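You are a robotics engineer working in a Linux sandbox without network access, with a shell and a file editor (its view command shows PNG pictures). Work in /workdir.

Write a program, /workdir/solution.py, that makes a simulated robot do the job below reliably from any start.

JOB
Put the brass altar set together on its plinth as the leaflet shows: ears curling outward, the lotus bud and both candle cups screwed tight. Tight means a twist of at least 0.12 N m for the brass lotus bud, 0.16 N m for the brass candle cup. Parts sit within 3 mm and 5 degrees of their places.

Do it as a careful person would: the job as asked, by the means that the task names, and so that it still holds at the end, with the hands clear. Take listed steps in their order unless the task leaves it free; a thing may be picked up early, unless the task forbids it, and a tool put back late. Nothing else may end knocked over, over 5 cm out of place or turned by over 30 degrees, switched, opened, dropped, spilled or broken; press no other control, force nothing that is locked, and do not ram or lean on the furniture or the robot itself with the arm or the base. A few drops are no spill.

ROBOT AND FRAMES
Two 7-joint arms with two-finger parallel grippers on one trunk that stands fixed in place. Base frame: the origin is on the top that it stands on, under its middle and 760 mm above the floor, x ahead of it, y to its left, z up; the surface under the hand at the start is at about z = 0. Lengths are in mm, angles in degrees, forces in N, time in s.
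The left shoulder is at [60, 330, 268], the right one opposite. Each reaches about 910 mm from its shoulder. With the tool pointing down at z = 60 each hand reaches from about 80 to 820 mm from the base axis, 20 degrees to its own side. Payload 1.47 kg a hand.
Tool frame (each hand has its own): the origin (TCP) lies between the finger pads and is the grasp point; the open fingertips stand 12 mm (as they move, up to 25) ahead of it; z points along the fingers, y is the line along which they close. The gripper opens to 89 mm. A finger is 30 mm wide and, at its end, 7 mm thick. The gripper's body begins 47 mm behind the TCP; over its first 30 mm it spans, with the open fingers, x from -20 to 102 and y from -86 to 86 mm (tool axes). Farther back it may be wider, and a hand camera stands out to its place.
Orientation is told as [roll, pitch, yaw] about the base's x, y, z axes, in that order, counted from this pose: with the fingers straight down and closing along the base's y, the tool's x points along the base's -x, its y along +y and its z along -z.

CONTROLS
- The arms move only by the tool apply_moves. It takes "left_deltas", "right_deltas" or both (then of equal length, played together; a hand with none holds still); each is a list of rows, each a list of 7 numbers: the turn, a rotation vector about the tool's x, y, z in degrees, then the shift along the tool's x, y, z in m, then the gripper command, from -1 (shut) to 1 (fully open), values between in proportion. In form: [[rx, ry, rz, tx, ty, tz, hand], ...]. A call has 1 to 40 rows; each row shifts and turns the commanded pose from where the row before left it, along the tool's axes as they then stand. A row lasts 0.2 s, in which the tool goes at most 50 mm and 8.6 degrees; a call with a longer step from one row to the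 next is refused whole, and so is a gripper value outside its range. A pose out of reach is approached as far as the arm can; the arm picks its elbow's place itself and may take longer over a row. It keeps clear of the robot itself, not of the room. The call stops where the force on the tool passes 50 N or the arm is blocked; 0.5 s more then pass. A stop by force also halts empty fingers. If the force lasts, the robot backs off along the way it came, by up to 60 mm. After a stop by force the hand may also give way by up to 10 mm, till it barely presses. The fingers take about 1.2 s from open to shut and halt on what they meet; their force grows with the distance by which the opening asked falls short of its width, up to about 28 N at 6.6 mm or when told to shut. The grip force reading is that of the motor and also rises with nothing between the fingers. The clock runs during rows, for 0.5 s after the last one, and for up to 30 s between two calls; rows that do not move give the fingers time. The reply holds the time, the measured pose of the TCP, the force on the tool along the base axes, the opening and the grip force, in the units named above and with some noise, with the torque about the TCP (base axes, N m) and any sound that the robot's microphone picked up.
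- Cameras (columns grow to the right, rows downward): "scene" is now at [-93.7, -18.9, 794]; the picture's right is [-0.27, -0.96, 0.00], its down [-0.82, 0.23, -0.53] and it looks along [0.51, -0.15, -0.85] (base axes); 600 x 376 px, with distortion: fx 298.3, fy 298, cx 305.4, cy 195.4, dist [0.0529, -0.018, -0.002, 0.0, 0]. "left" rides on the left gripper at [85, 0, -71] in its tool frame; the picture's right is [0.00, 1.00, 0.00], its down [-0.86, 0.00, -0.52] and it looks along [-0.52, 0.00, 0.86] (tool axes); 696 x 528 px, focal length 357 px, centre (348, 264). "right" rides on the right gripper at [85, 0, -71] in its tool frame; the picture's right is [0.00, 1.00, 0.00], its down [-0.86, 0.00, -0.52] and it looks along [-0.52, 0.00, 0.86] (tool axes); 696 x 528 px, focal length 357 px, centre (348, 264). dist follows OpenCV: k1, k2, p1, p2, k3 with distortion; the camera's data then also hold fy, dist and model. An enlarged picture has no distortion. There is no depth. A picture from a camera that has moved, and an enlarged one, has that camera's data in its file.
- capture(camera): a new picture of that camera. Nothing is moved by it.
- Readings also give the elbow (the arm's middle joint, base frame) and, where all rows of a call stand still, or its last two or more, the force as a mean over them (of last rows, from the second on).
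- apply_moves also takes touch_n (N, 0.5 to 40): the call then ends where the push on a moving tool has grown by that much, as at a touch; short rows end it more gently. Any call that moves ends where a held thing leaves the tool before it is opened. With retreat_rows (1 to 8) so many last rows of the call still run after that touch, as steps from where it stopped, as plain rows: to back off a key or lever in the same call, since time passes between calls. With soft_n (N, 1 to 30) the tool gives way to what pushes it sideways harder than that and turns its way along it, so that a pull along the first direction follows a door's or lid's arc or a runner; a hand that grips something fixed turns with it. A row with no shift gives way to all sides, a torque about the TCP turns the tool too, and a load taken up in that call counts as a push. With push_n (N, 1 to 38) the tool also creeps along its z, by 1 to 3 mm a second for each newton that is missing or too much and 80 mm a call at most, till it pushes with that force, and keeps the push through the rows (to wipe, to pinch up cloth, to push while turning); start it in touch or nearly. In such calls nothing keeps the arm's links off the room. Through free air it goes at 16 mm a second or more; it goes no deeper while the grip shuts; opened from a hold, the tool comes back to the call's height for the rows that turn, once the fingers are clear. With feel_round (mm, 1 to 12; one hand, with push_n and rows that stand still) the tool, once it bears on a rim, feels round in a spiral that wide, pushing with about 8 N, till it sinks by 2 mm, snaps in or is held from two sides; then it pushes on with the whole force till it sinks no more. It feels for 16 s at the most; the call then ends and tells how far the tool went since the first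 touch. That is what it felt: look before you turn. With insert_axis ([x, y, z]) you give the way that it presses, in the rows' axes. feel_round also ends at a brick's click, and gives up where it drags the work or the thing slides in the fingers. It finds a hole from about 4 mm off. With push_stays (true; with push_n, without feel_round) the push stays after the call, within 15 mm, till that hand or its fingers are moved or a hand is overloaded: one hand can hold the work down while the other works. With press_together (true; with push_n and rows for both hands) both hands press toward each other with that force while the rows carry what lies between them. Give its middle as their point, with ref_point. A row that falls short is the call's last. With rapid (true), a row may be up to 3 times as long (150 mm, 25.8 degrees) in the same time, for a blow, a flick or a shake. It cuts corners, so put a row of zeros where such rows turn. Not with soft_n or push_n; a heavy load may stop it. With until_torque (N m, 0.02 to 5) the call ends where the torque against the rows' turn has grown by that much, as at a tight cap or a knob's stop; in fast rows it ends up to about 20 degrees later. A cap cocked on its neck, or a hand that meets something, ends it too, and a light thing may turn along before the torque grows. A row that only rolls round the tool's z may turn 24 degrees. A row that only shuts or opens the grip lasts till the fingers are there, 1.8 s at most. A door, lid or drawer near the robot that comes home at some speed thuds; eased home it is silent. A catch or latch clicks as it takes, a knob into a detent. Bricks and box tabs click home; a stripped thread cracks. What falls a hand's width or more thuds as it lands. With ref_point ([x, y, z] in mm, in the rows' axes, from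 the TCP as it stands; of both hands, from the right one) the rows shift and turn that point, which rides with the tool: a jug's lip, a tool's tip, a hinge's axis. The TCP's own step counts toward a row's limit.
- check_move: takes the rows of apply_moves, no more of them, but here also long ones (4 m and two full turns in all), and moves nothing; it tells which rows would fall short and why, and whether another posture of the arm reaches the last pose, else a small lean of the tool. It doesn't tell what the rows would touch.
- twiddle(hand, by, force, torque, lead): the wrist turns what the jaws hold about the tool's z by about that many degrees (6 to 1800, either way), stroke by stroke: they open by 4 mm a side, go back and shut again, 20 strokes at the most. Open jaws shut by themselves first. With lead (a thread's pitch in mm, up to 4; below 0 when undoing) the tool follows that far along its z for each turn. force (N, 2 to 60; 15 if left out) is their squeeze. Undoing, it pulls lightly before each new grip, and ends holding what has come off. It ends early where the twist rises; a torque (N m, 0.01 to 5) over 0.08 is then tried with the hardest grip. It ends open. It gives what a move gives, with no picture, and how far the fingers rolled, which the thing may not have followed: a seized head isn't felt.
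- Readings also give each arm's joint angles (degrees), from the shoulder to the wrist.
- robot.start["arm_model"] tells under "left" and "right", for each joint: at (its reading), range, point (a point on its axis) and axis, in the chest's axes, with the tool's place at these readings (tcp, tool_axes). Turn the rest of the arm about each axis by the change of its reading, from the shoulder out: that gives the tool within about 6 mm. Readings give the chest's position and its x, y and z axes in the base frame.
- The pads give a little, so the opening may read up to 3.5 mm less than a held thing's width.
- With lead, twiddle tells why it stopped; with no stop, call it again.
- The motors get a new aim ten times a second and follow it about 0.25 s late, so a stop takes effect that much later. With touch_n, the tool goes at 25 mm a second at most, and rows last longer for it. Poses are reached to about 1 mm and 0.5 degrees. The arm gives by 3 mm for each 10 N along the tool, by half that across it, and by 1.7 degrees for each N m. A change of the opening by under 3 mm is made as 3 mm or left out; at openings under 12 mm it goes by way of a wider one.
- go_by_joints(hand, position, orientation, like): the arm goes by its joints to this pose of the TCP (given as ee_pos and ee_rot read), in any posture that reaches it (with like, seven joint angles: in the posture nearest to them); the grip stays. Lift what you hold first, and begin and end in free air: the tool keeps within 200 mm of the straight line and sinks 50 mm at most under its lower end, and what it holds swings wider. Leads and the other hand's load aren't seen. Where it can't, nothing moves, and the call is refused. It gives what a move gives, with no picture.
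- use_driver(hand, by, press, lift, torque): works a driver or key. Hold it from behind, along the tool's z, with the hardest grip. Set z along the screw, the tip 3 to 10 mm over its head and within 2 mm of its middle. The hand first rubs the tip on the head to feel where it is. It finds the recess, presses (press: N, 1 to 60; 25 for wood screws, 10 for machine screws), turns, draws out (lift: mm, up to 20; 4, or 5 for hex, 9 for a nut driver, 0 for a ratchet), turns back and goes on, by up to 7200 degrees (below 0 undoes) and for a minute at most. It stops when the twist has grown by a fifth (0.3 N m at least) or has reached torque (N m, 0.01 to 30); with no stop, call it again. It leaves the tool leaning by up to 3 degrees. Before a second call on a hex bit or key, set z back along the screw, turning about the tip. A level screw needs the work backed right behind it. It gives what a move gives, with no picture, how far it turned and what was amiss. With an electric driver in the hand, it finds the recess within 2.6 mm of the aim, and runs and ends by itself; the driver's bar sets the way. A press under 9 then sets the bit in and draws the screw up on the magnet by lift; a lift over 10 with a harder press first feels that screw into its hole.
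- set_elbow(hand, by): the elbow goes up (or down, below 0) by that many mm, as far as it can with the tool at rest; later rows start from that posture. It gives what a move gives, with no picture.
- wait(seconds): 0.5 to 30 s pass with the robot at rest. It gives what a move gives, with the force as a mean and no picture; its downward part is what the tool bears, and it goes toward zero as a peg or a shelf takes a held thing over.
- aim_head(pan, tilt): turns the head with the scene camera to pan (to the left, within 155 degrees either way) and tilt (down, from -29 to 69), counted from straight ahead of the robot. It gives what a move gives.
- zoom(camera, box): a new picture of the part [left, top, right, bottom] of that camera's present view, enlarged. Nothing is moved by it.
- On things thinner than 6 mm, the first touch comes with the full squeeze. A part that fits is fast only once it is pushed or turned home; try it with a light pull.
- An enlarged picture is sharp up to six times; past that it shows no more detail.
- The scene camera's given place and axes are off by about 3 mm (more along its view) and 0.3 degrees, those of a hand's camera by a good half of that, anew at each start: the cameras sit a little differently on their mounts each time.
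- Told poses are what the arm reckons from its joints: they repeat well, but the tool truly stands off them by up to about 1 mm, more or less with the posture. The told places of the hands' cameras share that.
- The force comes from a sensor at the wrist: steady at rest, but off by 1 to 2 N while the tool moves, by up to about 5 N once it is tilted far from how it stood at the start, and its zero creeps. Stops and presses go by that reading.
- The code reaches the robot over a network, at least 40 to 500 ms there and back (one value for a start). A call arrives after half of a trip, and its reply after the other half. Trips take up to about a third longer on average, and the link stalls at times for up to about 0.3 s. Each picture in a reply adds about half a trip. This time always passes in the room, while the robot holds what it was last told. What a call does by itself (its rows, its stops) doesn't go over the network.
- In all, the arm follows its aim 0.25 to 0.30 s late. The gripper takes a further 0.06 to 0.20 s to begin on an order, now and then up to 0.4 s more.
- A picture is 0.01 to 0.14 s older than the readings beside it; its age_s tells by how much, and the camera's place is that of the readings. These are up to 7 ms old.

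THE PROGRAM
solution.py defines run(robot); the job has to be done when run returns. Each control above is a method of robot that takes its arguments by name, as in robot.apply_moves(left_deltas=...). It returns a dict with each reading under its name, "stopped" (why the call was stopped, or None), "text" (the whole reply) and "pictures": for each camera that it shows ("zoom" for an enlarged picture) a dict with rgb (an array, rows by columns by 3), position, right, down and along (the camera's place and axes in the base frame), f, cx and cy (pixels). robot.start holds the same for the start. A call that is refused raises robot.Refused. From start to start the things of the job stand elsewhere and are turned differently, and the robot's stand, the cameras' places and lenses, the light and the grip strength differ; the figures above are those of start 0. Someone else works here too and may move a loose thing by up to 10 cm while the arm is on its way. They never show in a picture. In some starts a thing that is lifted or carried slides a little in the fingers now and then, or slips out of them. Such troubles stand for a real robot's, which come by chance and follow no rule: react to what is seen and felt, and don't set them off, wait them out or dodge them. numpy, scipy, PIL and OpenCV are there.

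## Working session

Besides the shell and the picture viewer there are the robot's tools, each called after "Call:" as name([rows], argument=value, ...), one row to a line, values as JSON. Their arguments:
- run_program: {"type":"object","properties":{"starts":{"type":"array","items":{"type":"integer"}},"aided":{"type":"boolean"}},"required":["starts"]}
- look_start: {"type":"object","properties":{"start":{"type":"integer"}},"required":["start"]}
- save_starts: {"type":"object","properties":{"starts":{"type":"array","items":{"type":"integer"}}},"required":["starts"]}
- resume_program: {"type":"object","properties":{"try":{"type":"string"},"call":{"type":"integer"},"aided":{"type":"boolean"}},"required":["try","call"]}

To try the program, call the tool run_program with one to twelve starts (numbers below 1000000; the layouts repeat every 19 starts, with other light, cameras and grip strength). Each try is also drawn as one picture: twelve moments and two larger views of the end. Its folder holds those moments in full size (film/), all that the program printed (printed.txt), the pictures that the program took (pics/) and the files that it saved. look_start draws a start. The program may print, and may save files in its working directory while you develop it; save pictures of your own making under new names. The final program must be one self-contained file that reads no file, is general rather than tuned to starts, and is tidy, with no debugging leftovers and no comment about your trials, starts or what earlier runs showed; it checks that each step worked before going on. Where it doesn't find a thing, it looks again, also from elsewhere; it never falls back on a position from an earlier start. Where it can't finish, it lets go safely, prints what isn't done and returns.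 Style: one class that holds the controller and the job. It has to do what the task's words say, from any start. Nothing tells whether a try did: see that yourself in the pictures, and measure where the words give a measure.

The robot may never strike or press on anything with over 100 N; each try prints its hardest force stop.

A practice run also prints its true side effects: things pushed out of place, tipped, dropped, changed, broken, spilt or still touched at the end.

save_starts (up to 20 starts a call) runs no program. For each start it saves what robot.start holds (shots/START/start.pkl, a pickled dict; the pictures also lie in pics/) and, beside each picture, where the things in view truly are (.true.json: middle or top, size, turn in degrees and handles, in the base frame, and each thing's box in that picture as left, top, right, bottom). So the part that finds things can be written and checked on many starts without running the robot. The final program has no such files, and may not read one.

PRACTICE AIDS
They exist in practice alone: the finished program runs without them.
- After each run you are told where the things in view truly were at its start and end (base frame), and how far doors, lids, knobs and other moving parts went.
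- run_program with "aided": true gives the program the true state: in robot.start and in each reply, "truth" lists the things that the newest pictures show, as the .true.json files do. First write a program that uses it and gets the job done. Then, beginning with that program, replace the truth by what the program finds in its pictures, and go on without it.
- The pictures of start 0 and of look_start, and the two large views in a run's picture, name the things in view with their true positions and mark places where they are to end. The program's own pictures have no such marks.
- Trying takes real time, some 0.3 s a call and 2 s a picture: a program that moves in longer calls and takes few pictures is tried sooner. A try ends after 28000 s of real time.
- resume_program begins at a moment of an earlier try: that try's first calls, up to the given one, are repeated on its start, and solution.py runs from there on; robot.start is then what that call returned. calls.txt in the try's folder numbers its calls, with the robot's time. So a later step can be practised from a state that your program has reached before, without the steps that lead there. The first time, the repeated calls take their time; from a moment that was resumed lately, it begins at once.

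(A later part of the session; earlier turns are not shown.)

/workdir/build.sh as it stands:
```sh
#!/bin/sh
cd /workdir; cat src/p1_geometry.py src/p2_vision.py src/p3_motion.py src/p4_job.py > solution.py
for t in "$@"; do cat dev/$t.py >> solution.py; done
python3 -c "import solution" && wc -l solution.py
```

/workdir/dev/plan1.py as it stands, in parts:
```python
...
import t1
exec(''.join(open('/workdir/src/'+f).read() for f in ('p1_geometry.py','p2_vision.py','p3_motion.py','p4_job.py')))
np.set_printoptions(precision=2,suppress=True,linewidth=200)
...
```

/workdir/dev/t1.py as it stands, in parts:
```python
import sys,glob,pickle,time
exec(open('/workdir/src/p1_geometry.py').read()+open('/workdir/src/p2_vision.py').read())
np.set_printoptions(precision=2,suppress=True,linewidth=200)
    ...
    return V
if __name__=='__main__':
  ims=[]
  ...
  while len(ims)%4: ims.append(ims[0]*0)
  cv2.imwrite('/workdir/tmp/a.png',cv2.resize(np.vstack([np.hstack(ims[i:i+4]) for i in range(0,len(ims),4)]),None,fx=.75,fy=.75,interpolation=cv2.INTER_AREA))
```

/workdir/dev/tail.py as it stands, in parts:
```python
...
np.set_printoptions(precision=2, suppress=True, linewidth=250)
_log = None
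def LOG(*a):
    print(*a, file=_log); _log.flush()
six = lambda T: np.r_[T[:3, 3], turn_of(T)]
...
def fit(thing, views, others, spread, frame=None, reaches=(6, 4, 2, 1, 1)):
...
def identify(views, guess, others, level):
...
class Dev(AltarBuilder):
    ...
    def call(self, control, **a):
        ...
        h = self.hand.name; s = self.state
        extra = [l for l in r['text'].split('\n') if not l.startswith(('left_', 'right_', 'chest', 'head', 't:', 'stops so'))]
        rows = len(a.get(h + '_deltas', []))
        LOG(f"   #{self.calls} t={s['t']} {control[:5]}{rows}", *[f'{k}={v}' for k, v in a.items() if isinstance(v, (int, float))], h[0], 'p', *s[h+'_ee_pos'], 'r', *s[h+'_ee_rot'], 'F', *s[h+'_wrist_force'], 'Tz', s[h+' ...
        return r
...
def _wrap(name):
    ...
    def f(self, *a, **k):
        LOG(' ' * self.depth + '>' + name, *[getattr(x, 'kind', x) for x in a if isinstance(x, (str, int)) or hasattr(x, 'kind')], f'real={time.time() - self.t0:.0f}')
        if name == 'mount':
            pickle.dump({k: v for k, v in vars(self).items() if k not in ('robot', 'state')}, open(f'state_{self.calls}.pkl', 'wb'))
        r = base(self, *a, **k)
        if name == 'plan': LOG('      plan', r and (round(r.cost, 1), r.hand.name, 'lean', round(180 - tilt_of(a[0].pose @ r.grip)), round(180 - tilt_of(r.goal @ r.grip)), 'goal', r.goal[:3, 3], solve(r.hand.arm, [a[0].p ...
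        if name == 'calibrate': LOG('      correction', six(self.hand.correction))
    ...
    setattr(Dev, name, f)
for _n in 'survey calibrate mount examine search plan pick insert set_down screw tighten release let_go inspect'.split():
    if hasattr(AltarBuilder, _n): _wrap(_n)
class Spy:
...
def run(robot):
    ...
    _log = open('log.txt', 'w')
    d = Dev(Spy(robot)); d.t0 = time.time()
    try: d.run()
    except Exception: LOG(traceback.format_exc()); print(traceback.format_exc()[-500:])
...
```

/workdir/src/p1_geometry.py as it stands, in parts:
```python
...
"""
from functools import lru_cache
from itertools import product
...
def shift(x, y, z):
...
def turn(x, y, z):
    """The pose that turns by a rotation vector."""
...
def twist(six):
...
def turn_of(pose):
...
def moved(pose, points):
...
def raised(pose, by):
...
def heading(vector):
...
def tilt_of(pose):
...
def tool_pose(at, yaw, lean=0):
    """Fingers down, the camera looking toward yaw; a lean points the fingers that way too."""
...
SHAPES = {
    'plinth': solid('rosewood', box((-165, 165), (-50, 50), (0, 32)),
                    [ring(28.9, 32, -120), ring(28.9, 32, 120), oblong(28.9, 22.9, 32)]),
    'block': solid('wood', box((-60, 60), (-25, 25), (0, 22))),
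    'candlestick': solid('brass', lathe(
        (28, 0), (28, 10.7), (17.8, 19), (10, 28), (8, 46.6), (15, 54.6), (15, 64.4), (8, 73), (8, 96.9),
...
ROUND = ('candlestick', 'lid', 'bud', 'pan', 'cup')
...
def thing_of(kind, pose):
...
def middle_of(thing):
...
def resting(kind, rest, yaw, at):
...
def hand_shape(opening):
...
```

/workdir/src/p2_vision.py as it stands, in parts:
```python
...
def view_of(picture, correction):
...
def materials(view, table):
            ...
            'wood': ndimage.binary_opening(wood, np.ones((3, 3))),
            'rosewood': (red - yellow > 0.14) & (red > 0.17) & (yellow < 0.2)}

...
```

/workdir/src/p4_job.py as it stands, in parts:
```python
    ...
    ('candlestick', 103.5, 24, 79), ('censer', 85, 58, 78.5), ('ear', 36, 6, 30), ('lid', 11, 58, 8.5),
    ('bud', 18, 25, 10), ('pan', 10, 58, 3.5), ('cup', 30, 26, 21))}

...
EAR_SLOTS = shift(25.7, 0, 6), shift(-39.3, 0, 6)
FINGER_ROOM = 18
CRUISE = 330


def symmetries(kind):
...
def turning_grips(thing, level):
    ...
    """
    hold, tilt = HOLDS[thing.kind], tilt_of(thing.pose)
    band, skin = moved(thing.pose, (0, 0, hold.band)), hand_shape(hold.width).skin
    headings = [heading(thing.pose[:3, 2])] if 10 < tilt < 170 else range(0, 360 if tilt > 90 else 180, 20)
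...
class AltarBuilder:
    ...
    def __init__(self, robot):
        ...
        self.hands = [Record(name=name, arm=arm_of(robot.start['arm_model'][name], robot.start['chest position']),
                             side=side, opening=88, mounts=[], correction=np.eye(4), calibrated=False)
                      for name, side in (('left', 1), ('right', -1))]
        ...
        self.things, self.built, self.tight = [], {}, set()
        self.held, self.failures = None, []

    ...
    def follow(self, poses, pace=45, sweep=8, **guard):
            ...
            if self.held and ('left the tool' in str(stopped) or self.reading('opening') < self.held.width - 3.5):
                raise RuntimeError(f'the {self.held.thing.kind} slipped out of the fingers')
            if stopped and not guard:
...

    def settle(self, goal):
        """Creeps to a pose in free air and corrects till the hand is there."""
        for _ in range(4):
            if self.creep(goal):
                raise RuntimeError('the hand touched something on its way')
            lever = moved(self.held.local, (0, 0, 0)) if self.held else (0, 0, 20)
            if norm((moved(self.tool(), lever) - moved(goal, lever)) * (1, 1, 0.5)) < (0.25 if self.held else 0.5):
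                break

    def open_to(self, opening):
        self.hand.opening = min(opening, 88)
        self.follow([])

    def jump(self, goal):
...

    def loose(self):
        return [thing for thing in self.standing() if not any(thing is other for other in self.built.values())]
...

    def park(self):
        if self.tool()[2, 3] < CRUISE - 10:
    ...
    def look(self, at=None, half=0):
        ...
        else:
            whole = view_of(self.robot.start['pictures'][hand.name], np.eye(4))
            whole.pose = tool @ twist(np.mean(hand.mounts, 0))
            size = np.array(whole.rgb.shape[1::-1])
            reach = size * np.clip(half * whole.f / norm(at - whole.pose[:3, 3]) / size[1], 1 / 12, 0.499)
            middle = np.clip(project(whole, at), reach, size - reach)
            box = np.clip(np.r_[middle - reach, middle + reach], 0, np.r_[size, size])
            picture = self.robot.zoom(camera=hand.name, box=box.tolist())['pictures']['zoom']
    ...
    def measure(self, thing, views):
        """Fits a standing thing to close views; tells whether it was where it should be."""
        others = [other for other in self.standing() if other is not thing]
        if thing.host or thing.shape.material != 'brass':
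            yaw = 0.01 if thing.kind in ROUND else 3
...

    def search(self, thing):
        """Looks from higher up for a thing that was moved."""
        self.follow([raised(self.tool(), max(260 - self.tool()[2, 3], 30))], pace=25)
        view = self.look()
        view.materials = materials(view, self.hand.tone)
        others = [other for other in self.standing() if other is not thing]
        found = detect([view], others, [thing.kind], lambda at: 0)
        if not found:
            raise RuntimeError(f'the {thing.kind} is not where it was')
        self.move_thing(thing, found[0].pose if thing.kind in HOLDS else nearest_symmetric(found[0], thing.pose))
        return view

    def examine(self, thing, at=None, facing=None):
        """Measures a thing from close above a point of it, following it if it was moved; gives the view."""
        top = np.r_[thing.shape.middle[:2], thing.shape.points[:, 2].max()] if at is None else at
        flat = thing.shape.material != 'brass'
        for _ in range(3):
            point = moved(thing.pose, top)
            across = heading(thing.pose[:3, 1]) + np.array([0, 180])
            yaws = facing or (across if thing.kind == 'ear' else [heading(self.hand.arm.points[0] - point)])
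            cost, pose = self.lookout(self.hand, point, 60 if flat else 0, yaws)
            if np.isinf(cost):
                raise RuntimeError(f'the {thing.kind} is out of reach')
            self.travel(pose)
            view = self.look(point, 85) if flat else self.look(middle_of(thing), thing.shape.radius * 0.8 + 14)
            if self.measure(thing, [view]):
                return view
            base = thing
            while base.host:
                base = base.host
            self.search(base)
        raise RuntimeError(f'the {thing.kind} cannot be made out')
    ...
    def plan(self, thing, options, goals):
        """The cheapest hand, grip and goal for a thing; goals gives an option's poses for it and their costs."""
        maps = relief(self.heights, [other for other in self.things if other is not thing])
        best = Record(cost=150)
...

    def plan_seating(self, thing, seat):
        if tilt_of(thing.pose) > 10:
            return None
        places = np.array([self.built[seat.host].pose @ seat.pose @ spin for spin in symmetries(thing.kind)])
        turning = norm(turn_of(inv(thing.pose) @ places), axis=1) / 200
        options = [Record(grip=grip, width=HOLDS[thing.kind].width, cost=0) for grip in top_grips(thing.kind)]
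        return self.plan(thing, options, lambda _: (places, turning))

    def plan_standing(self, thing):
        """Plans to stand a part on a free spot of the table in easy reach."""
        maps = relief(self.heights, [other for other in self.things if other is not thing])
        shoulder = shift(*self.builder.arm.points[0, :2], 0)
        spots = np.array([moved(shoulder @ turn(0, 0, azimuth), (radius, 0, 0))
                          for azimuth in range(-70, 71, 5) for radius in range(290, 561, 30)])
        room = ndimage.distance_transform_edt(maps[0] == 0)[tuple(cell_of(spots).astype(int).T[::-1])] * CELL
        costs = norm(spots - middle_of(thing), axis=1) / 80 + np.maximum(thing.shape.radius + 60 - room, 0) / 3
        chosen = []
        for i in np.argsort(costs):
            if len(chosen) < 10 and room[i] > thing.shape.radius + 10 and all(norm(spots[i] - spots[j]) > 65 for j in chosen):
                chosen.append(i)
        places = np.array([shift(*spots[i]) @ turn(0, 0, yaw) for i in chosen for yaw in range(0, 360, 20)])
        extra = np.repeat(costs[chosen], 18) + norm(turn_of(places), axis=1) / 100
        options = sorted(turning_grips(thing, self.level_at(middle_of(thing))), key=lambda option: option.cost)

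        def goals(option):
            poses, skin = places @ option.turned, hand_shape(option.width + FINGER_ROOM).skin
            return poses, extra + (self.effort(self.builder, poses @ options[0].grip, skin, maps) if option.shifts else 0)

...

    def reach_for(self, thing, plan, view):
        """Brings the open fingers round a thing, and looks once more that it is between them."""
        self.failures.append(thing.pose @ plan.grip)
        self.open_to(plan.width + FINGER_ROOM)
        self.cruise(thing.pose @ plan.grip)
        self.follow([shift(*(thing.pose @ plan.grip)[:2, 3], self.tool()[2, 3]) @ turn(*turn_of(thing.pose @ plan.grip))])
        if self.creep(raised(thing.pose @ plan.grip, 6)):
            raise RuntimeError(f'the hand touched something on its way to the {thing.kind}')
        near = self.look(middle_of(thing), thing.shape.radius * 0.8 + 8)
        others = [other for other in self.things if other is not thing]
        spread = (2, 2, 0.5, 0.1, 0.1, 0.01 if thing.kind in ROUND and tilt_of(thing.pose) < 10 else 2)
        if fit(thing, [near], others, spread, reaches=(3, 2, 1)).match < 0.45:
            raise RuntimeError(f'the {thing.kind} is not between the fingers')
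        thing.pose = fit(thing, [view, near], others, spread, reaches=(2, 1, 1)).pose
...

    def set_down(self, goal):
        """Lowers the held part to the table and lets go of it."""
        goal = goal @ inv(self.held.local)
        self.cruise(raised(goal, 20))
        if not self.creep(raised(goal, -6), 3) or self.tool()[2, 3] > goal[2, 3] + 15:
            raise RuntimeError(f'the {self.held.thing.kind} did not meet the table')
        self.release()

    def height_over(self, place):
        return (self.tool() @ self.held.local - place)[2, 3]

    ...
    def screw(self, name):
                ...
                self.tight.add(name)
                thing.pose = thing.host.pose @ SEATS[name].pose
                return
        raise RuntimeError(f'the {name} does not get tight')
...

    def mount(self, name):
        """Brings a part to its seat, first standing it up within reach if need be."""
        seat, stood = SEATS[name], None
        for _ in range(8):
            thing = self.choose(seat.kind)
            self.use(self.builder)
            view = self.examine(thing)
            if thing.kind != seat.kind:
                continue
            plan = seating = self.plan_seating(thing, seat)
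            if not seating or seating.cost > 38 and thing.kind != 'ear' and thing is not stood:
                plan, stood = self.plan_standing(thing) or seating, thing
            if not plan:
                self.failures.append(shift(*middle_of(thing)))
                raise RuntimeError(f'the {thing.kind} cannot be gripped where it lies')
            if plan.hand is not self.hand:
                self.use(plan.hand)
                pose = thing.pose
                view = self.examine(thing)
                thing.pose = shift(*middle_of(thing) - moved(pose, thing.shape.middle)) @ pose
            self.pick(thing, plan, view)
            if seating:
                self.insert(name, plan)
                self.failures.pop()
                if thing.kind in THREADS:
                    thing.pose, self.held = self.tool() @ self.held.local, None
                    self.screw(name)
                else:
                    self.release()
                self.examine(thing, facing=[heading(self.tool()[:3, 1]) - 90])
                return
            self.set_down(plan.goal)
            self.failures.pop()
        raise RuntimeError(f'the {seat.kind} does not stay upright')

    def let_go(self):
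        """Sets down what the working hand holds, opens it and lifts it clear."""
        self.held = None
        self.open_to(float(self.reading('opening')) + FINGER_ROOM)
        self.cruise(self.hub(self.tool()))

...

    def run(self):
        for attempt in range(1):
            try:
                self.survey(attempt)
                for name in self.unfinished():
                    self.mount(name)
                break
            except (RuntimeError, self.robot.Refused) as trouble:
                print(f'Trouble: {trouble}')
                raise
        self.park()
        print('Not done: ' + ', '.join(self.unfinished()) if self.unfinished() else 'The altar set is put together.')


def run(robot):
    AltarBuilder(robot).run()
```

View /workdir/tmp/b.png

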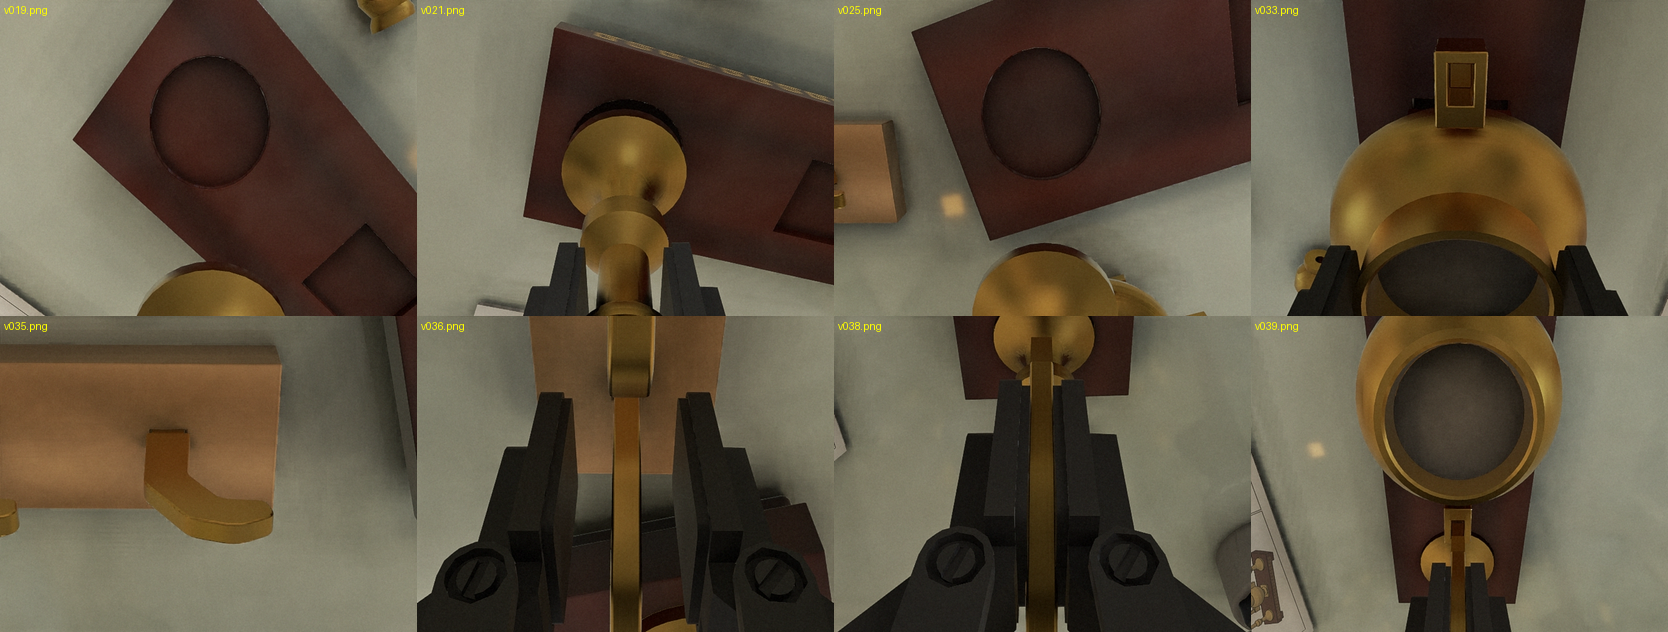

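```bash
cd /workdir; cat > dev/lib.py <<'E'
import sys,glob,pickle,time
exec(''.join(open('/workdir/src/'+f).read() for f in ('p1_geometry.py','p2_vision.py','p3_motion.py','p4_job.py')))
np.set_printoptions(precision=2,suppress=True,linewidth=200)
six=lambda T: np.r_[T[:3,3],turn_of(T)]
def load(run,n):
    d=glob.glob(f'/workdir/runs/{run}')[0]; p=pickle.load(open(f'{d}/v{n:03d}.pkl','rb'))
    v=view_of({**p['pic'],'rgb':cv2.imread(f'{d}/v{n:03d}.png')[...,::-1]},p['corr']); v.tool=p['tool']; v.truth=p['truth']; v.n=n; v.hand=p['hand']
    v.blinds=[Record(shape=hand_shape(round(p['w'])).fingers,pose=v.tool)]; v.held=[thing_of(*t) for t in p['held']]; v.things=[thing_of(*t) for t in p['things']]
    v.blind=silhouette(v,v.blinds+v.held,8); v.blind[-30:]=True; v.tone=p['tone']
    if p['tone']: v.materials=materials(v,p['tone'])
    return v
def draw(v,things,others=None,reach=1):
    im=np.clip(v.rgb[...,::-1]*1.4,0,255).astype(np.uint8).copy()
    for t in things:
        P,pl,g,f=edges(v,t,[o for o in (v.things+v.held if others is None else others) if o is not t]+v.blinds,reach)
        for q,a,b in zip(project(v,P),g,f): cv2.circle(im,tuple(np.round(q*16).astype(int)),28,(0,0,255) if not b else (0,255,0) if abs(a)<.3 else (255,255,0) if a<0 else (255,0,255),-1,cv2.LINE_AA,4)
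    return im
def mats(v,K=()):
    m=v.materials; im=v.rgb[...,::-1].astype(np.uint8)//2; im[m['table']]+=np.uint8([0,60,0]); im[m['brass']]+=np.uint8([0,120,120]); im[m['rosewood']]+=np.uint8([0,0,120]); im[m['wood']]+=np.uint8([120,0,120]); im[v.blind]+=np.uint8([60,0,0])
    sl=silhouette(v,K); im[sl^ndimage.binary_dilation(sl)]=255; return im
def grid(ims,n,s):
    while len(ims)%n: ims.append(ims[0]*0)
    cv2.imwrite('/workdir/tmp/a.png',cv2.resize(np.vstack([np.hstack(ims[i:i+n]) for i in range(0,len(ims),n)]),None,fx=s,fy=s,interpolation=cv2.INTER_AREA))
E
cd dev; python3 - <<'E'
from lib import *
v=load('015*',41); w=load('015*',30); u=load('015*',29)
grid([mats(v,v.things),draw(w,[t for t in w.things if t.kind=='censer']),draw(u,[t for t in w.things if t.kind=='censer'],[])],3,.75)
E
grep -m2 -o "right joints allow.*" ../runs/015_start0/log.txt
```

```text
right joints allow a turn about the tool's z of: [80.0, -350.0]
right joints allow a turn about the tool's z of: [70.0, -290.0]
```

View /workdir/tmp/a.png

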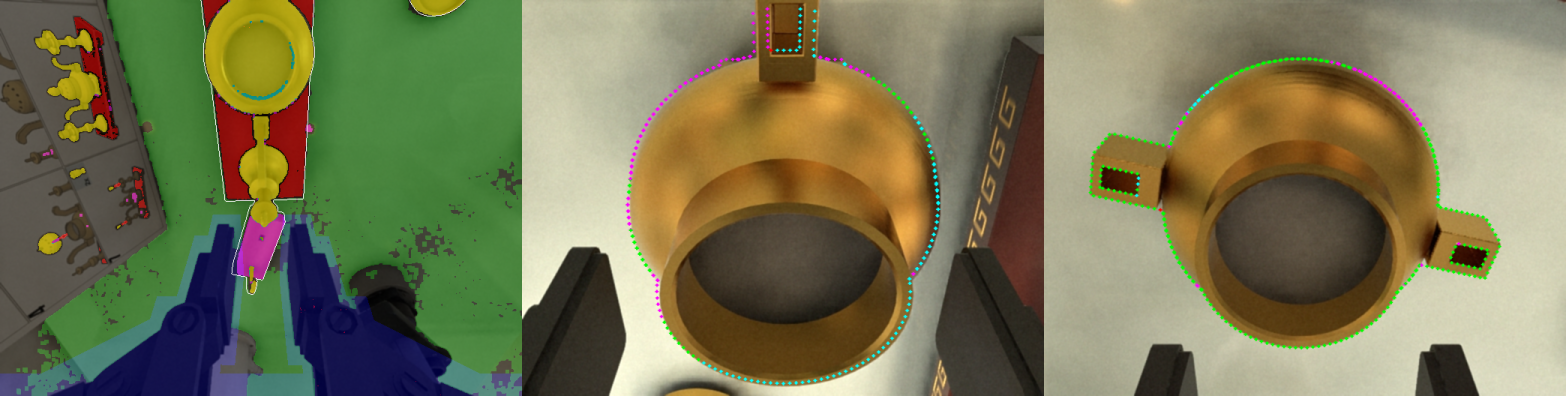

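```bash
cd /workdir; cat > dev/ed.py <<'E'
import re
class F:
    def __init__(s,n): s.p={'1':'/workdir/src/p1_geometry.py','2':'/workdir/src/p2_vision.py','3':'/workdir/src/p3_motion.py','4':'/workdir/src/p4_job.py'}.get(str(n),n); s.s=open(s.p).read()
    def rep(s,a,b,n=1):
        assert s.s.count(a)>=1 and (n==0 or s.s.count(a)==n),(s.s.count(a),a); s.s=s.s.replace(a,b); return s.save()
    def span(s,name):
        m=re.search(r'^( *)def '+name+r'\(',s.s,re.M); ind=len(m[1])
        e=re.compile(r'\n\n+ {0,%d}\S'%ind).search(s.s,m.end()); return m.start(),(e.start()+1 if e else len(s.s))
    def fn(s,name,text):
        a,b=s.span(name); s.s=s.s[:a]+text.strip('\n')+'\n'+s.s[b:] if text else s.s[:a]+s.s[b:].lstrip('\n'); return s.save()
    def save(s): open(s.p,'w').write(s.s); return s
if __name__=='__main__':
    import sys
    for name in sys.argv[1:]:
        for n in '4321':
            f=F(n)
            if re.search(r'def '+name+r'\(',f.s): a,b=f.span(name); print(f.s[a:b]); break
E
cd dev; python3 - <<'E'
from ed import F
f=F(4)
f.rep("FINGER_ROOM = 18","FINGER_ROOM = 14")
f.rep("""('bud', 18, 25, 10), ('pan', 10, 58, 3.5), ('cup', 30, 26, 21))}""","""('bud', 18, 25, 10), ('pan', 10, 58, 3.5), ('cup', 30, 26, 21), ('lying ear', 38, 14, 30))}""")
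f.rep("""    hold, tilt = HOLDS[thing.kind], tilt_of(thing.pose)
""","""    hold, tilt = HOLDS.get(f'lying {thing.kind}', HOLDS[thing.kind]), tilt_of(thing.pose)
""")
f.rep("""side=side, opening=88, mounts=[], correction=np.eye(4), calibrated=False)""","""lens=view_of(robot.start['pictures'][name], np.eye(4)), side=side, opening=88,
                             mounts=[], correction=np.eye(4), calibrated=False)""")
f.rep("""            whole = view_of(self.robot.start['pictures'][hand.name], np.eye(4))
            whole.pose = tool @ twist(np.mean(hand.mounts, 0))
            size = np.array(whole.rgb.shape[1::-1])
            reach = size * np.clip(half * whole.f / norm(at - whole.pose[:3, 3]) / size[1], 1 / 12, 0.499)
            middle = np.clip(project(whole, at), reach, size - reach)
""","""            hand.lens.pose = tool @ twist(np.mean(hand.mounts, 0))
            size = np.array(hand.lens.rgb.shape[1::-1])
            reach = size * np.clip(half * hand.lens.f / norm(at - hand.lens.pose[:3, 3]) / size[1], 1 / 12, 0.499)
            middle = np.clip(project(hand.lens, at), reach, size - reach)
""")
f.fn('settle','''
    def settle(self, goal):
        """Creeps to a pose in free air, and corrects the place of the held part or the fingertips."""
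        point = self.held.local[:3, 3] if self.held else (0, 0, 20)
        touched = self.creep(goal)
        for _ in range(4):
            miss = moved(goal, point) - moved(self.tool(), point)
            if touched or norm(miss * (1, 1, 0.3 if self.held else 1.5)) < (0.35 if self.held else 0.9):
                break
            touched = self.creep(shift(*miss * 0.55) @ self.tool())
        if touched:
            raise RuntimeError('the hand touched something on its way')
''')
f.fn('lookout','''
    def lookout(self, at, facing, ahead=0, gap=55, lean=0):
        """The best pose from which the working hand looks down on a point, about toward one of the headings."""
        yaws, offsets, rise = np.transpose(list(product(range(0, 360, 15), (-60, -30, 0, 30, 60), (0, 110))))
        points = self.outer_points()
        poses = np.array([tool_pose(at, yaw, lean) @ shift(-offset, 0, -gap - points[:, 2].max())
                          for yaw, offset in zip(yaws, offsets)])
        rise = np.maximum(self.headroom(poses), rise)
        poses[:, 2, 3] += rise
        costs = (self.effort(self.hand, poses, points, relief(self.heights, self.standing())) + rise / 20
                 + abs(offsets - ahead) / 10 + np.min([abs((yaws - yaw + 180) % 360 - 180) for yaw in facing], 0) / 12)
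        if np.isinf(costs.min()):
            raise RuntimeError('a place cannot be looked at from close by')
        return poses[costs.argmin()]
''')
f.fn('search','''
    def search(self, thing):
        """Looks from high up for a thing that was moved."""
        across = heading(thing.pose[:3, 1] * np.sign(thing.pose[:3, 1] @ (self.hand.arm.points[0] - middle_of(thing))))
        self.cruise(self.hub(tool_pose(middle_of(thing), across)))
        view = self.look()
        view.materials = materials(view, self.hand.tone)
        found = detect([view], self.beside(thing), [thing.kind], lambda at: 0)
        if not found or norm(middle_of(found[0]) - middle_of(thing)) > 160:
            raise RuntimeError(f'the {thing.kind} is not where it was')
        self.move_thing(thing, found[0].pose if thing.kind in HOLDS else nearest_symmetric(found[0], thing.pose))
''')
f.fn('examine','''
    def examine(self, thing, at=None, facing=None):
        """Measures a thing from close above a point of it, following it if it was moved; gives the view."""
        at = np.r_[thing.shape.middle[:2], thing.shape.points[:, 2].max()] if at is None else at
        for _ in range(3):
            point = moved(thing.pose, at) if tilt_of(thing.pose) < 10 else middle_of(thing)
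            if thing.kind == 'ear' and thing.host:
                facing = heading(thing.pose[:3, 1]), heading(-thing.pose[:3, 1])
            flat = thing.kind == 'plinth'
            self.travel(self.lookout(point, facing or [heading(self.hand.arm.points[0] - point)], 60 * flat))
            view = self.look(point, 85) if flat else self.look(middle_of(thing), thing.shape.radius * 0.8 + 14)
            if self.measure(thing, [view]):
                return view
            base = thing
            while base.host:
                base = base.host
            self.search(base)
        raise RuntimeError(f'the {thing.kind} cannot be made out')
''')
f.rep('''    def loose(self):''','''    def beside(self, thing):
        return [other for other in self.standing() if other is not thing]

    def loose(self):''')
f.rep("""        others = [other for other in self.standing() if other is not thing]
""","""        others = self.beside(thing)
""")
f.rep("[other for other in self.things if other is not thing]","self.beside(thing)",0)
f.fn('plan_seating','''
    def plan_seating(self, thing, seat):
        """Plans to take a part straight to its seat; of lying parts, only an ear can go that way."""
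        if tilt_of(thing.pose) < 10:
            options = [Record(grip=grip, width=HOLDS[thing.kind].width, cost=0) for grip in top_grips(thing.kind)]
        elif thing.kind == 'ear':
            options = [option for option in turning_grips(thing, self.level_at(middle_of(thing))) if not option.shifts]
        else:
            return None
        places = np.array([self.built[seat.host].pose @ seat.pose @ spin for spin in symmetries(thing.kind)])
        return self.plan(thing, options, lambda _: (places, norm(turn_of(inv(thing.pose) @ places), axis=1) / 200))

    def free_places(self, thing, maps):
        """Frames on free spots of the table in easy reach, and their costs for a thing."""
        shoulder = shift(*self.builder.arm.points[0, :2], 0)
        spots = np.array([moved(shoulder @ turn(0, 0, azimuth), (radius, 0, 0))
                          for azimuth in range(-70, 71, 5) for radius in range(290, 561, 30)])
        room = ndimage.distance_transform_edt(maps[0] == 0)[tuple(cell_of(spots).astype(int).T[::-1])] * CELL
        costs = norm(spots - middle_of(thing), axis=1) / 80 + np.maximum(thing.shape.radius + 50 - room, 0) / 3
        chosen = []
        for i in np.argsort(costs):
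            if len(chosen) < 10 and all(norm(spots[i] - spots[j]) > 65 for j in chosen):
                chosen.append(i)
        costs[room < thing.shape.radius + 10] = np.inf
        places = np.array([shift(*spots[i]) @ turn(0, 0, yaw) for i in chosen for yaw in range(0, 360, 20)])
        return places, np.repeat(costs[chosen], 18) + norm(turn_of(places), axis=1) / 100
''')
f.fn('plan_standing','''
    def plan_standing(self, thing):
        """Plans to stand a part on a free spot, or to lay it there so that it can be stood up next."""
        maps = relief(self.heights, self.beside(thing))
        places, extra = self.free_places(thing, maps)
        options = sorted(turning_grips(thing, self.level_at(middle_of(thing))), key=lambda option: option.cost)

        def goals(option):
            poses, skin = places @ option.turned, hand_shape(option.width + FINGER_ROOM).skin
            return poses, extra + (self.effort(self.builder, poses @ options[0].grip, skin, maps) if option.shifts else 0)

        return self.plan(thing, [option for option in options if option.shifts or thing.kind != 'ear'], goals)
''')
f.fn('insert','''
    def hover(self, seat, plan):
        """Brings the held part just over its seat, measuring both; gives the part's place on its host."""
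        thing, host = self.held.thing, self.built[seat.host]
        entry = seat.pose[:3, 3] + (0, 0, seat.depth)
        across = heading(self.built['plinth'].pose[:3, 1])
        facing = [heading((plan.goal @ plan.grip)[:3, 1]) - 90] if seat.host == 'plinth' else [across, across + 180]
        for _ in range(3):
            view = self.examine(host, entry, facing)
            self.measure_held(self.look(moved(self.tool() @ self.held.local, thing.shape.middle), thing.shape.radius))
            places = np.array([seat.pose @ spin for spin in symmetries(thing.kind)])
            poses = host.pose @ places @ inv(self.held.local)
            costs = self.effort(self.hand, poses, hand_shape(plan.width + FINGER_ROOM).skin, relief(self.heights, self.standing()))
            best = np.argmin(costs + norm(turn_of(inv(self.tool()) @ poses), axis=1) / 60)
            if costs[best] > 120:
                raise RuntimeError(f'the seat of the {thing.kind} is out of reach')
            self.approach(raised(poses[best], seat.depth + 12))
            near = self.look(moved(host.pose, entry if seat.host == 'plinth' else (entry + host.shape.middle) / 2), 75)
            if self.measure(host, [near], 0.4, False) and self.measure(host, [view, near]):
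                self.measure_held(near)
                return places[best]
        raise RuntimeError(f'the {host.kind} does not stay in its place')

    def insert(self, name, plan):
        """Puts the held part into its seat, feeling for it if need be, and checks by touch that it is down."""
        seat, thing = SEATS[name], self.held.thing
        host, rest = self.built[seat.host], THREADS[thing.kind].length if thing.kind in THREADS else 0

        def height():
            return (self.tool() @ self.held.local - host.pose @ seat.pose)[2, 3]

        for attempt in range(6):
            if attempt % 2 == 0:
                place = self.hover(seat, plan)
            self.settle(raised(host.pose @ place @ inv(self.held.local), seat.depth + 3))
            self.creep(raised(self.tool(), rest - 4 - height()), 3.5)
            if attempt and height() > seat.depth - 2.5:
                self.call('apply_moves', **self.deltas([[0] * 6] * 3), push_n=5, feel_round=1 + attempt,
                          insert_axis=(-self.tool()[2, :3]).tolist())
            if height() < seat.depth - 2.5 and self.creep(raised(self.tool(), rest - 6 - height()), 6) and height() < rest + 2:
                self.built[name], thing.host, thing.pose, self.held = thing, host, host.pose @ place, None
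                return
            self.follow([raised(self.tool(), seat.depth + 5 - height())], pace=3)
        raise RuntimeError(f'the {thing.kind} does not go into its seat')
''')
f.fn('height_over','')
f.fn('release','')
f.fn('set_down','''
    def set_down(self, goal):
        """Lowers the held part to the table and lets go of it."""
        thing, width, goal = self.held.thing, self.held.width, goal @ inv(self.held.local)
        self.approach(raised(goal, 15))
        if not self.creep(raised(goal, -8), 3):
            raise RuntimeError(f'the {thing.kind} did not meet the table')
        thing.pose, self.held = goal @ self.held.local, None
        self.open_to(width + FINGER_ROOM)
''')
f.rep('''    def park(self):''','''    def approach(self, goal):
        """Goes over a pose and creeps straight down to it."""
        self.cruise(goal)
        over = raised(goal, (self.tool() - goal)[2, 3])
        if norm((over - self.tool())[:3, 3]) > 2:
            self.follow([over])
        if self.creep(goal, 5):
            raise RuntimeError('the hand touched something on its way down')

    def park(self):''')
f.fn('measure','''
    def measure(self, thing, views, enough=0.55, keep=True):
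        """Fits a standing thing to close views; tells whether it was where it should be."""
        if thing.host or thing.kind not in HOLDS:
            yaw = 0.01 if thing.kind in ROUND else 3
            result = Record(kind=thing.kind, **vars(fit(thing, views, self.beside(thing), (4, 4, 0.5, 0.1, 0.1, yaw))))
        else:
            result = identify(views, thing, self.beside(thing), self.level_at(middle_of(thing)))
        if result.match >= enough and keep:
            thing.kind, thing.shape, thing.sure = result.kind, SHAPES[result.kind], True
            self.move_thing(thing, result.pose)
        return result.match >= enough
''')
f.fn('reach_for','''
    def reach_for(self, thing, plan, view):
        """Brings the open fingers round a thing, and looks once more that it is between them."""
        self.open_to(plan.width + FINGER_ROOM)
        self.approach(raised(thing.pose @ plan.grip, 6))
        near = self.look(middle_of(thing), thing.shape.radius * 0.8 + 10)
        spread = (2, 2, 0.5, 0.1, 0.1, 0.01 if thing.kind in ROUND and tilt_of(thing.pose) < 10 else 2)
        if fit(thing, [near], self.beside(thing), spread, reaches=(3, 2, 1)).match < 0.45:
            return False
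        thing.pose = fit(thing, [view, near], self.beside(thing), spread, reaches=(2, 1, 1)).pose
        self.settle(thing.pose @ plan.grip)
        return True
''')
f.fn('pick','''
    def pick(self, thing, plan):
        self.open_to(0)
        if abs(self.reading('opening') - plan.width) > 3:
            raise RuntimeError(f'the fingers missed the {thing.kind}')
        local = inv(self.tool()) @ thing.pose
        local[1, 3] -= moved(local, (0, 0, HOLDS[thing.kind].band))[1]
        self.held, thing.host = Record(thing=thing, local=local, width=plan.width), None
        self.follow([raised(self.tool(), 22)], pace=4)
''')
f.rep("""                thing.pose = thing.host.pose @ SEATS[name].pose
""","")
f.fn('mount','''
    def mount(self, name):
        """Brings a part to its seat, first standing it up within reach if need be."""
        seat, stood = SEATS[name], None
        for _ in range(8):
            thing = self.choose(seat.kind)
            self.use(self.builder)
            view = self.examine(thing)
            if thing.kind != seat.kind:
                continue
            plan = seating = self.plan_seating(thing, seat)
            if not seating or seating.cost > 38 and thing is not stood:
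                plan, stood = self.plan_standing(thing) or seating, thing
            if not plan:
                self.failures.append(shift(*middle_of(thing)))
                raise RuntimeError(f'the {thing.kind} cannot be gripped where it lies')
            self.trying = thing.pose @ plan.grip
            if plan.hand is not self.hand:
                self.use(plan.hand)
                self.travel(self.trying)
            if not self.reach_for(thing, plan, view):
                continue
            self.pick(thing, plan)
            self.trying = plan.goal @ plan.grip
            if plan is seating:
                self.insert(name, plan)
                if seat.kind not in THREADS:
                    self.open_to(plan.width + FINGER_ROOM)
                return
            self.set_down(plan.goal)
        raise RuntimeError(f'the {seat.kind} does not stay where it can be taken')

    def return_to(self, name):
        """Brings the fingers round a part that sits on its stud."""
        thing = self.built[name]
        self.use(self.builder)
        self.examine(thing.host, SEATS[name].pose[:3, 3] + (0, 0, 45))
        plan = self.plan_seating(thing, SEATS[name])
        if not plan or plan.hand is not self.hand:
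            raise RuntimeError(f'the {name} is out of reach')
        self.open_to(plan.width + FINGER_ROOM)
        self.approach(raised(thing.pose @ plan.grip, 8))
        self.settle(raised(thing.pose @ plan.grip, 2))

    def inspect(self):
        """Looks at the finished set from both sides and checks that each part is in its place."""
        plinth, views = self.built['plinth'], []
        self.open_to(88)
        for side in (1, -1):
            at = moved(plinth.pose, (0, 0, 110))
            self.travel(self.lookout(at, [heading(side * plinth.pose[:3, 1])], 30, 190, 30))
            views.append(self.look(at, 135))
        for name, seat in SEATS.items():
            thing = self.built[name]
            result = fit(thing, views, self.beside(thing), (3, 3, 3, 1, 1, 0.01 if thing.kind in ROUND else 1))
            if result.match < 0.4 or norm((result.pose - thing.pose)[:3, 3]) > 3:
                del self.built[name]
                raise RuntimeError(f'the {name} is not in its place')
''')
f.rep("self.held, self.failures = None, []","self.held, self.trying, self.failures = None, None, []")
f.fn('let_go','''
    def put_aside(self):
        """Sets the held part down on a free spot, the way up that it is held."""
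        thing, maps = self.held.thing, relief(self.heights, self.standing())
        thing.pose = self.tool() @ self.held.local
        places, costs = self.free_places(thing, maps)
        goals = places @ resting(thing.kind, turn_of(thing.pose), 0, (0, 0, 0))
        self.set_down(goals[np.argmin(costs + self.effort(self.hand, goals @ inv(self.held.local),
                                                          hand_shape(self.held.width + FINGER_ROOM).skin, maps))])

    def let_go(self):
        """Sets down what the working hand still holds, opens it and lifts it clear."""
        with suppress(RuntimeError, self.robot.Refused):
            if self.held:
                self.put_aside()
        with suppress(RuntimeError, self.robot.Refused):
            if self.held:
                self.creep(raised(self.tool(), -self.tool()[2, 3]))
        self.held = None
        with suppress(RuntimeError, self.robot.Refused):
            if self.hand.opening == 0:
                self.open_to(float(self.reading('opening')) + FINGER_ROOM)
            self.cruise(self.hub(self.tool()))
''')
f.rep("""                raise RuntimeError(f'the {self.held.thing.kind} slipped out of the fingers')""","""                kind, self.held, self.trying = self.held.thing.kind, None, None
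                raise RuntimeError(f'the {kind} slipped out of the fingers')""")
a=f.s.index("    def run(self):"); b=f.s.index("def run(robot)")
f.s=f.s[:a]+'''    def run(self):
        for attempt in range(ATTEMPTS):
            try:
                self.survey(attempt)
                for name in self.unfinished():
                    if name in self.built:
                        self.return_to(name)
                    else:
                        self.mount(name)
                    if SEATS[name].kind in THREADS:
                        self.screw(name)
                    self.trying = None
                self.inspect()
                break
            except (RuntimeError, self.robot.Refused) as trouble:
                print(f'Trouble: {trouble}.')
                if self.trying is not None:
                    self.failures.append(self.trying)
                self.let_go()
        with suppress(RuntimeError, self.robot.Refused):
            self.park()
        print(f'Not done: {", ".join(self.unfinished())}.' if self.unfinished() else 'The altar set is put together.')


'''+f.s[b:]
f.rep("CRUISE = 330\n","CRUISE = 330\nATTEMPTS = 14\n")
F(1).rep("from functools","from contextlib import suppress\nfrom functools")
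t=F('/workdir/dev/tail.py')
t.rep("'stops so')","'stops so', 'right joints allow', 'left joints allow')")
t.rep("*[e[:150] for e in extra]","*[e.replace('stopped in row', 'STOP').replace('; the commanded pose is now the measured one', '').replace('the force on the tool changed by as much as was asked', 'touch')[:150] for e in extra]")
t.rep("""    d = Dev(Spy(robot)); d.t0 = time.time()
""","""    if robot.start['t'] > 0:
        d = Dev.__new__(Dev); vars(d).update(pickle.load(open(RESUME, 'rb'))); d.robot = Spy(robot); d.state = dict(robot.start); d.trying = None
        s0 = pickle.load(open('/workdir/shots/0/start.pkl', 'rb'))
        for h in d.hands:
            if not hasattr(h, 'lens'): h.lens = view_of(s0['pictures'][h.name], np.eye(4))
        d.call('wait', seconds=0.5)
        d.survey = lambda attempt: attempt and Dev.survey(d, attempt)
        if 'survey' in RESUME: del d.survey
    else: d = Dev(Spy(robot))
    d.t0 = time.time()
""")
t.rep("if name == 'mount':","if name in ('mount', 'survey', 'screw', 'inspect'):")
t.rep("if k not in ('robot', 'state')}, open(f'state_{self.calls}.pkl'","if k not in ('robot', 'state', 'survey')}, open(f'{name}_{self.calls}.pkl'")
t.rep("        r = base(self, *a, **k)\n","        try: r = base(self, *a, **k)\n        except RuntimeError as e: LOG('   !!', name, e); raise\n")
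t.rep("pick insert","pick hover insert")
t.rep("_log = None\n","_log = None\nATTEMPTS = 4\n")
E
cd ..; ls runs/015_start0/state*; echo "RESUME='/workdir/runs/015_start0/state_135.pkl'; ATTEMPTS=1" > dev/resume.py; ./build.sh tail resume; sed -n 133,137p runs/015_start0/calls.txt
```

```text
runs/015_start0/state_106.pkl
runs/015_start0/state_135.pkl
runs/015_start0/state_33.pkl
runs/015_start0/state_77.pkl
1497 solution.py
133 264.4 s apply_moves
134 266.3 s apply_moves
135 266.6 s zoom
136 269.4 s apply_moves
137 273.1 s go_by_joints
```

Call:
resume_program(try="015_start0", call=135, aided=true)

```text
start 0: the program ran to its end; ended at 759 s after 160 calls; force stops 0; side effects: none; picture: runs/016_start0/film.png
truly, at the start (base frame, mm): rosewood plinth middle [400.0, -109.0, 16.0], turned -43.0 degrees; brass censer middle [223.0, -115.0, 47.0], turned 137.0 degrees; brass ear middle [202.0, 104.0, 44.0], turned -60.0 degrees; brass ear middle [235.0, 48.0, 44.0], turned -60.0 degrees; censer lid middle [511.0, -354.0, 23.0], turned 173.0 degrees; brass drip pan middle [323.0, -274.0, 8.0], turned 128.0 degrees; brass candlestick middle [395.0, -435.0, 62.0], turned 143.0 degrees; brass drip pan middle [621.0, -409.0, 8.0], turned -21.0 degrees; brass lotus bud middle [411.0, -250.0, 13.0], turned 116.0 degrees; brass candle cup middle [302.0, -445.0, 13.0], turned -12.0 degrees; brass candle cup middle [535.0, -472.0, 13.0], turned 45.0 degrees; altar set leaflet middle [552.0, 87.0, 133.0], turned -42.0 degrees; blue plug middle [624.0, -513.0, 7.0], turned -43.0 degrees; slotted block middle [217.0, 79.0, 11.0], turned -60.0 degrees; yellow plug middle [653.0, -540.0, 7.0], turned -43.0 degrees
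truly, at the end (base frame, mm): rosewood plinth middle [400.0, -108.0, 16.0], turned -43.0 degrees; brass censer middle [400.0, -107.0, 72.0], turned 137.0 degrees; brass ear middle [450.0, -153.0, 113.0], turned -43.0 degrees; brass ear middle [351.0, -62.0, 113.0], turned 138.0 degrees; censer lid middle [400.0, -107.0, 134.0], turned -171.0 degrees; brass candlestick middle [488.0, -190.0, 87.0], turned 117.0 degrees; brass drip pan middle [323.0, -274.0, 8.0], turned 128.0 degrees; brass candlestick middle [312.0, -27.0, 87.0], turned 115.0 degrees; brass drip pan middle [621.0, -409.0, 8.0], turned -21.0 degrees; brass lotus bud middle [400.0, -107.0, 165.0], turned -62.0 degrees; brass candle cup middle [299.0, -444.0, 13.0], turned -12.0 degrees; brass candle cup middle [535.0, -472.0, 13.0], turned 45.0 degrees
Trouble: the pan cannot be made out.
Not done: first pan, second pan, first cup, second cup.
real 625 sim 758.7 looks 62
```

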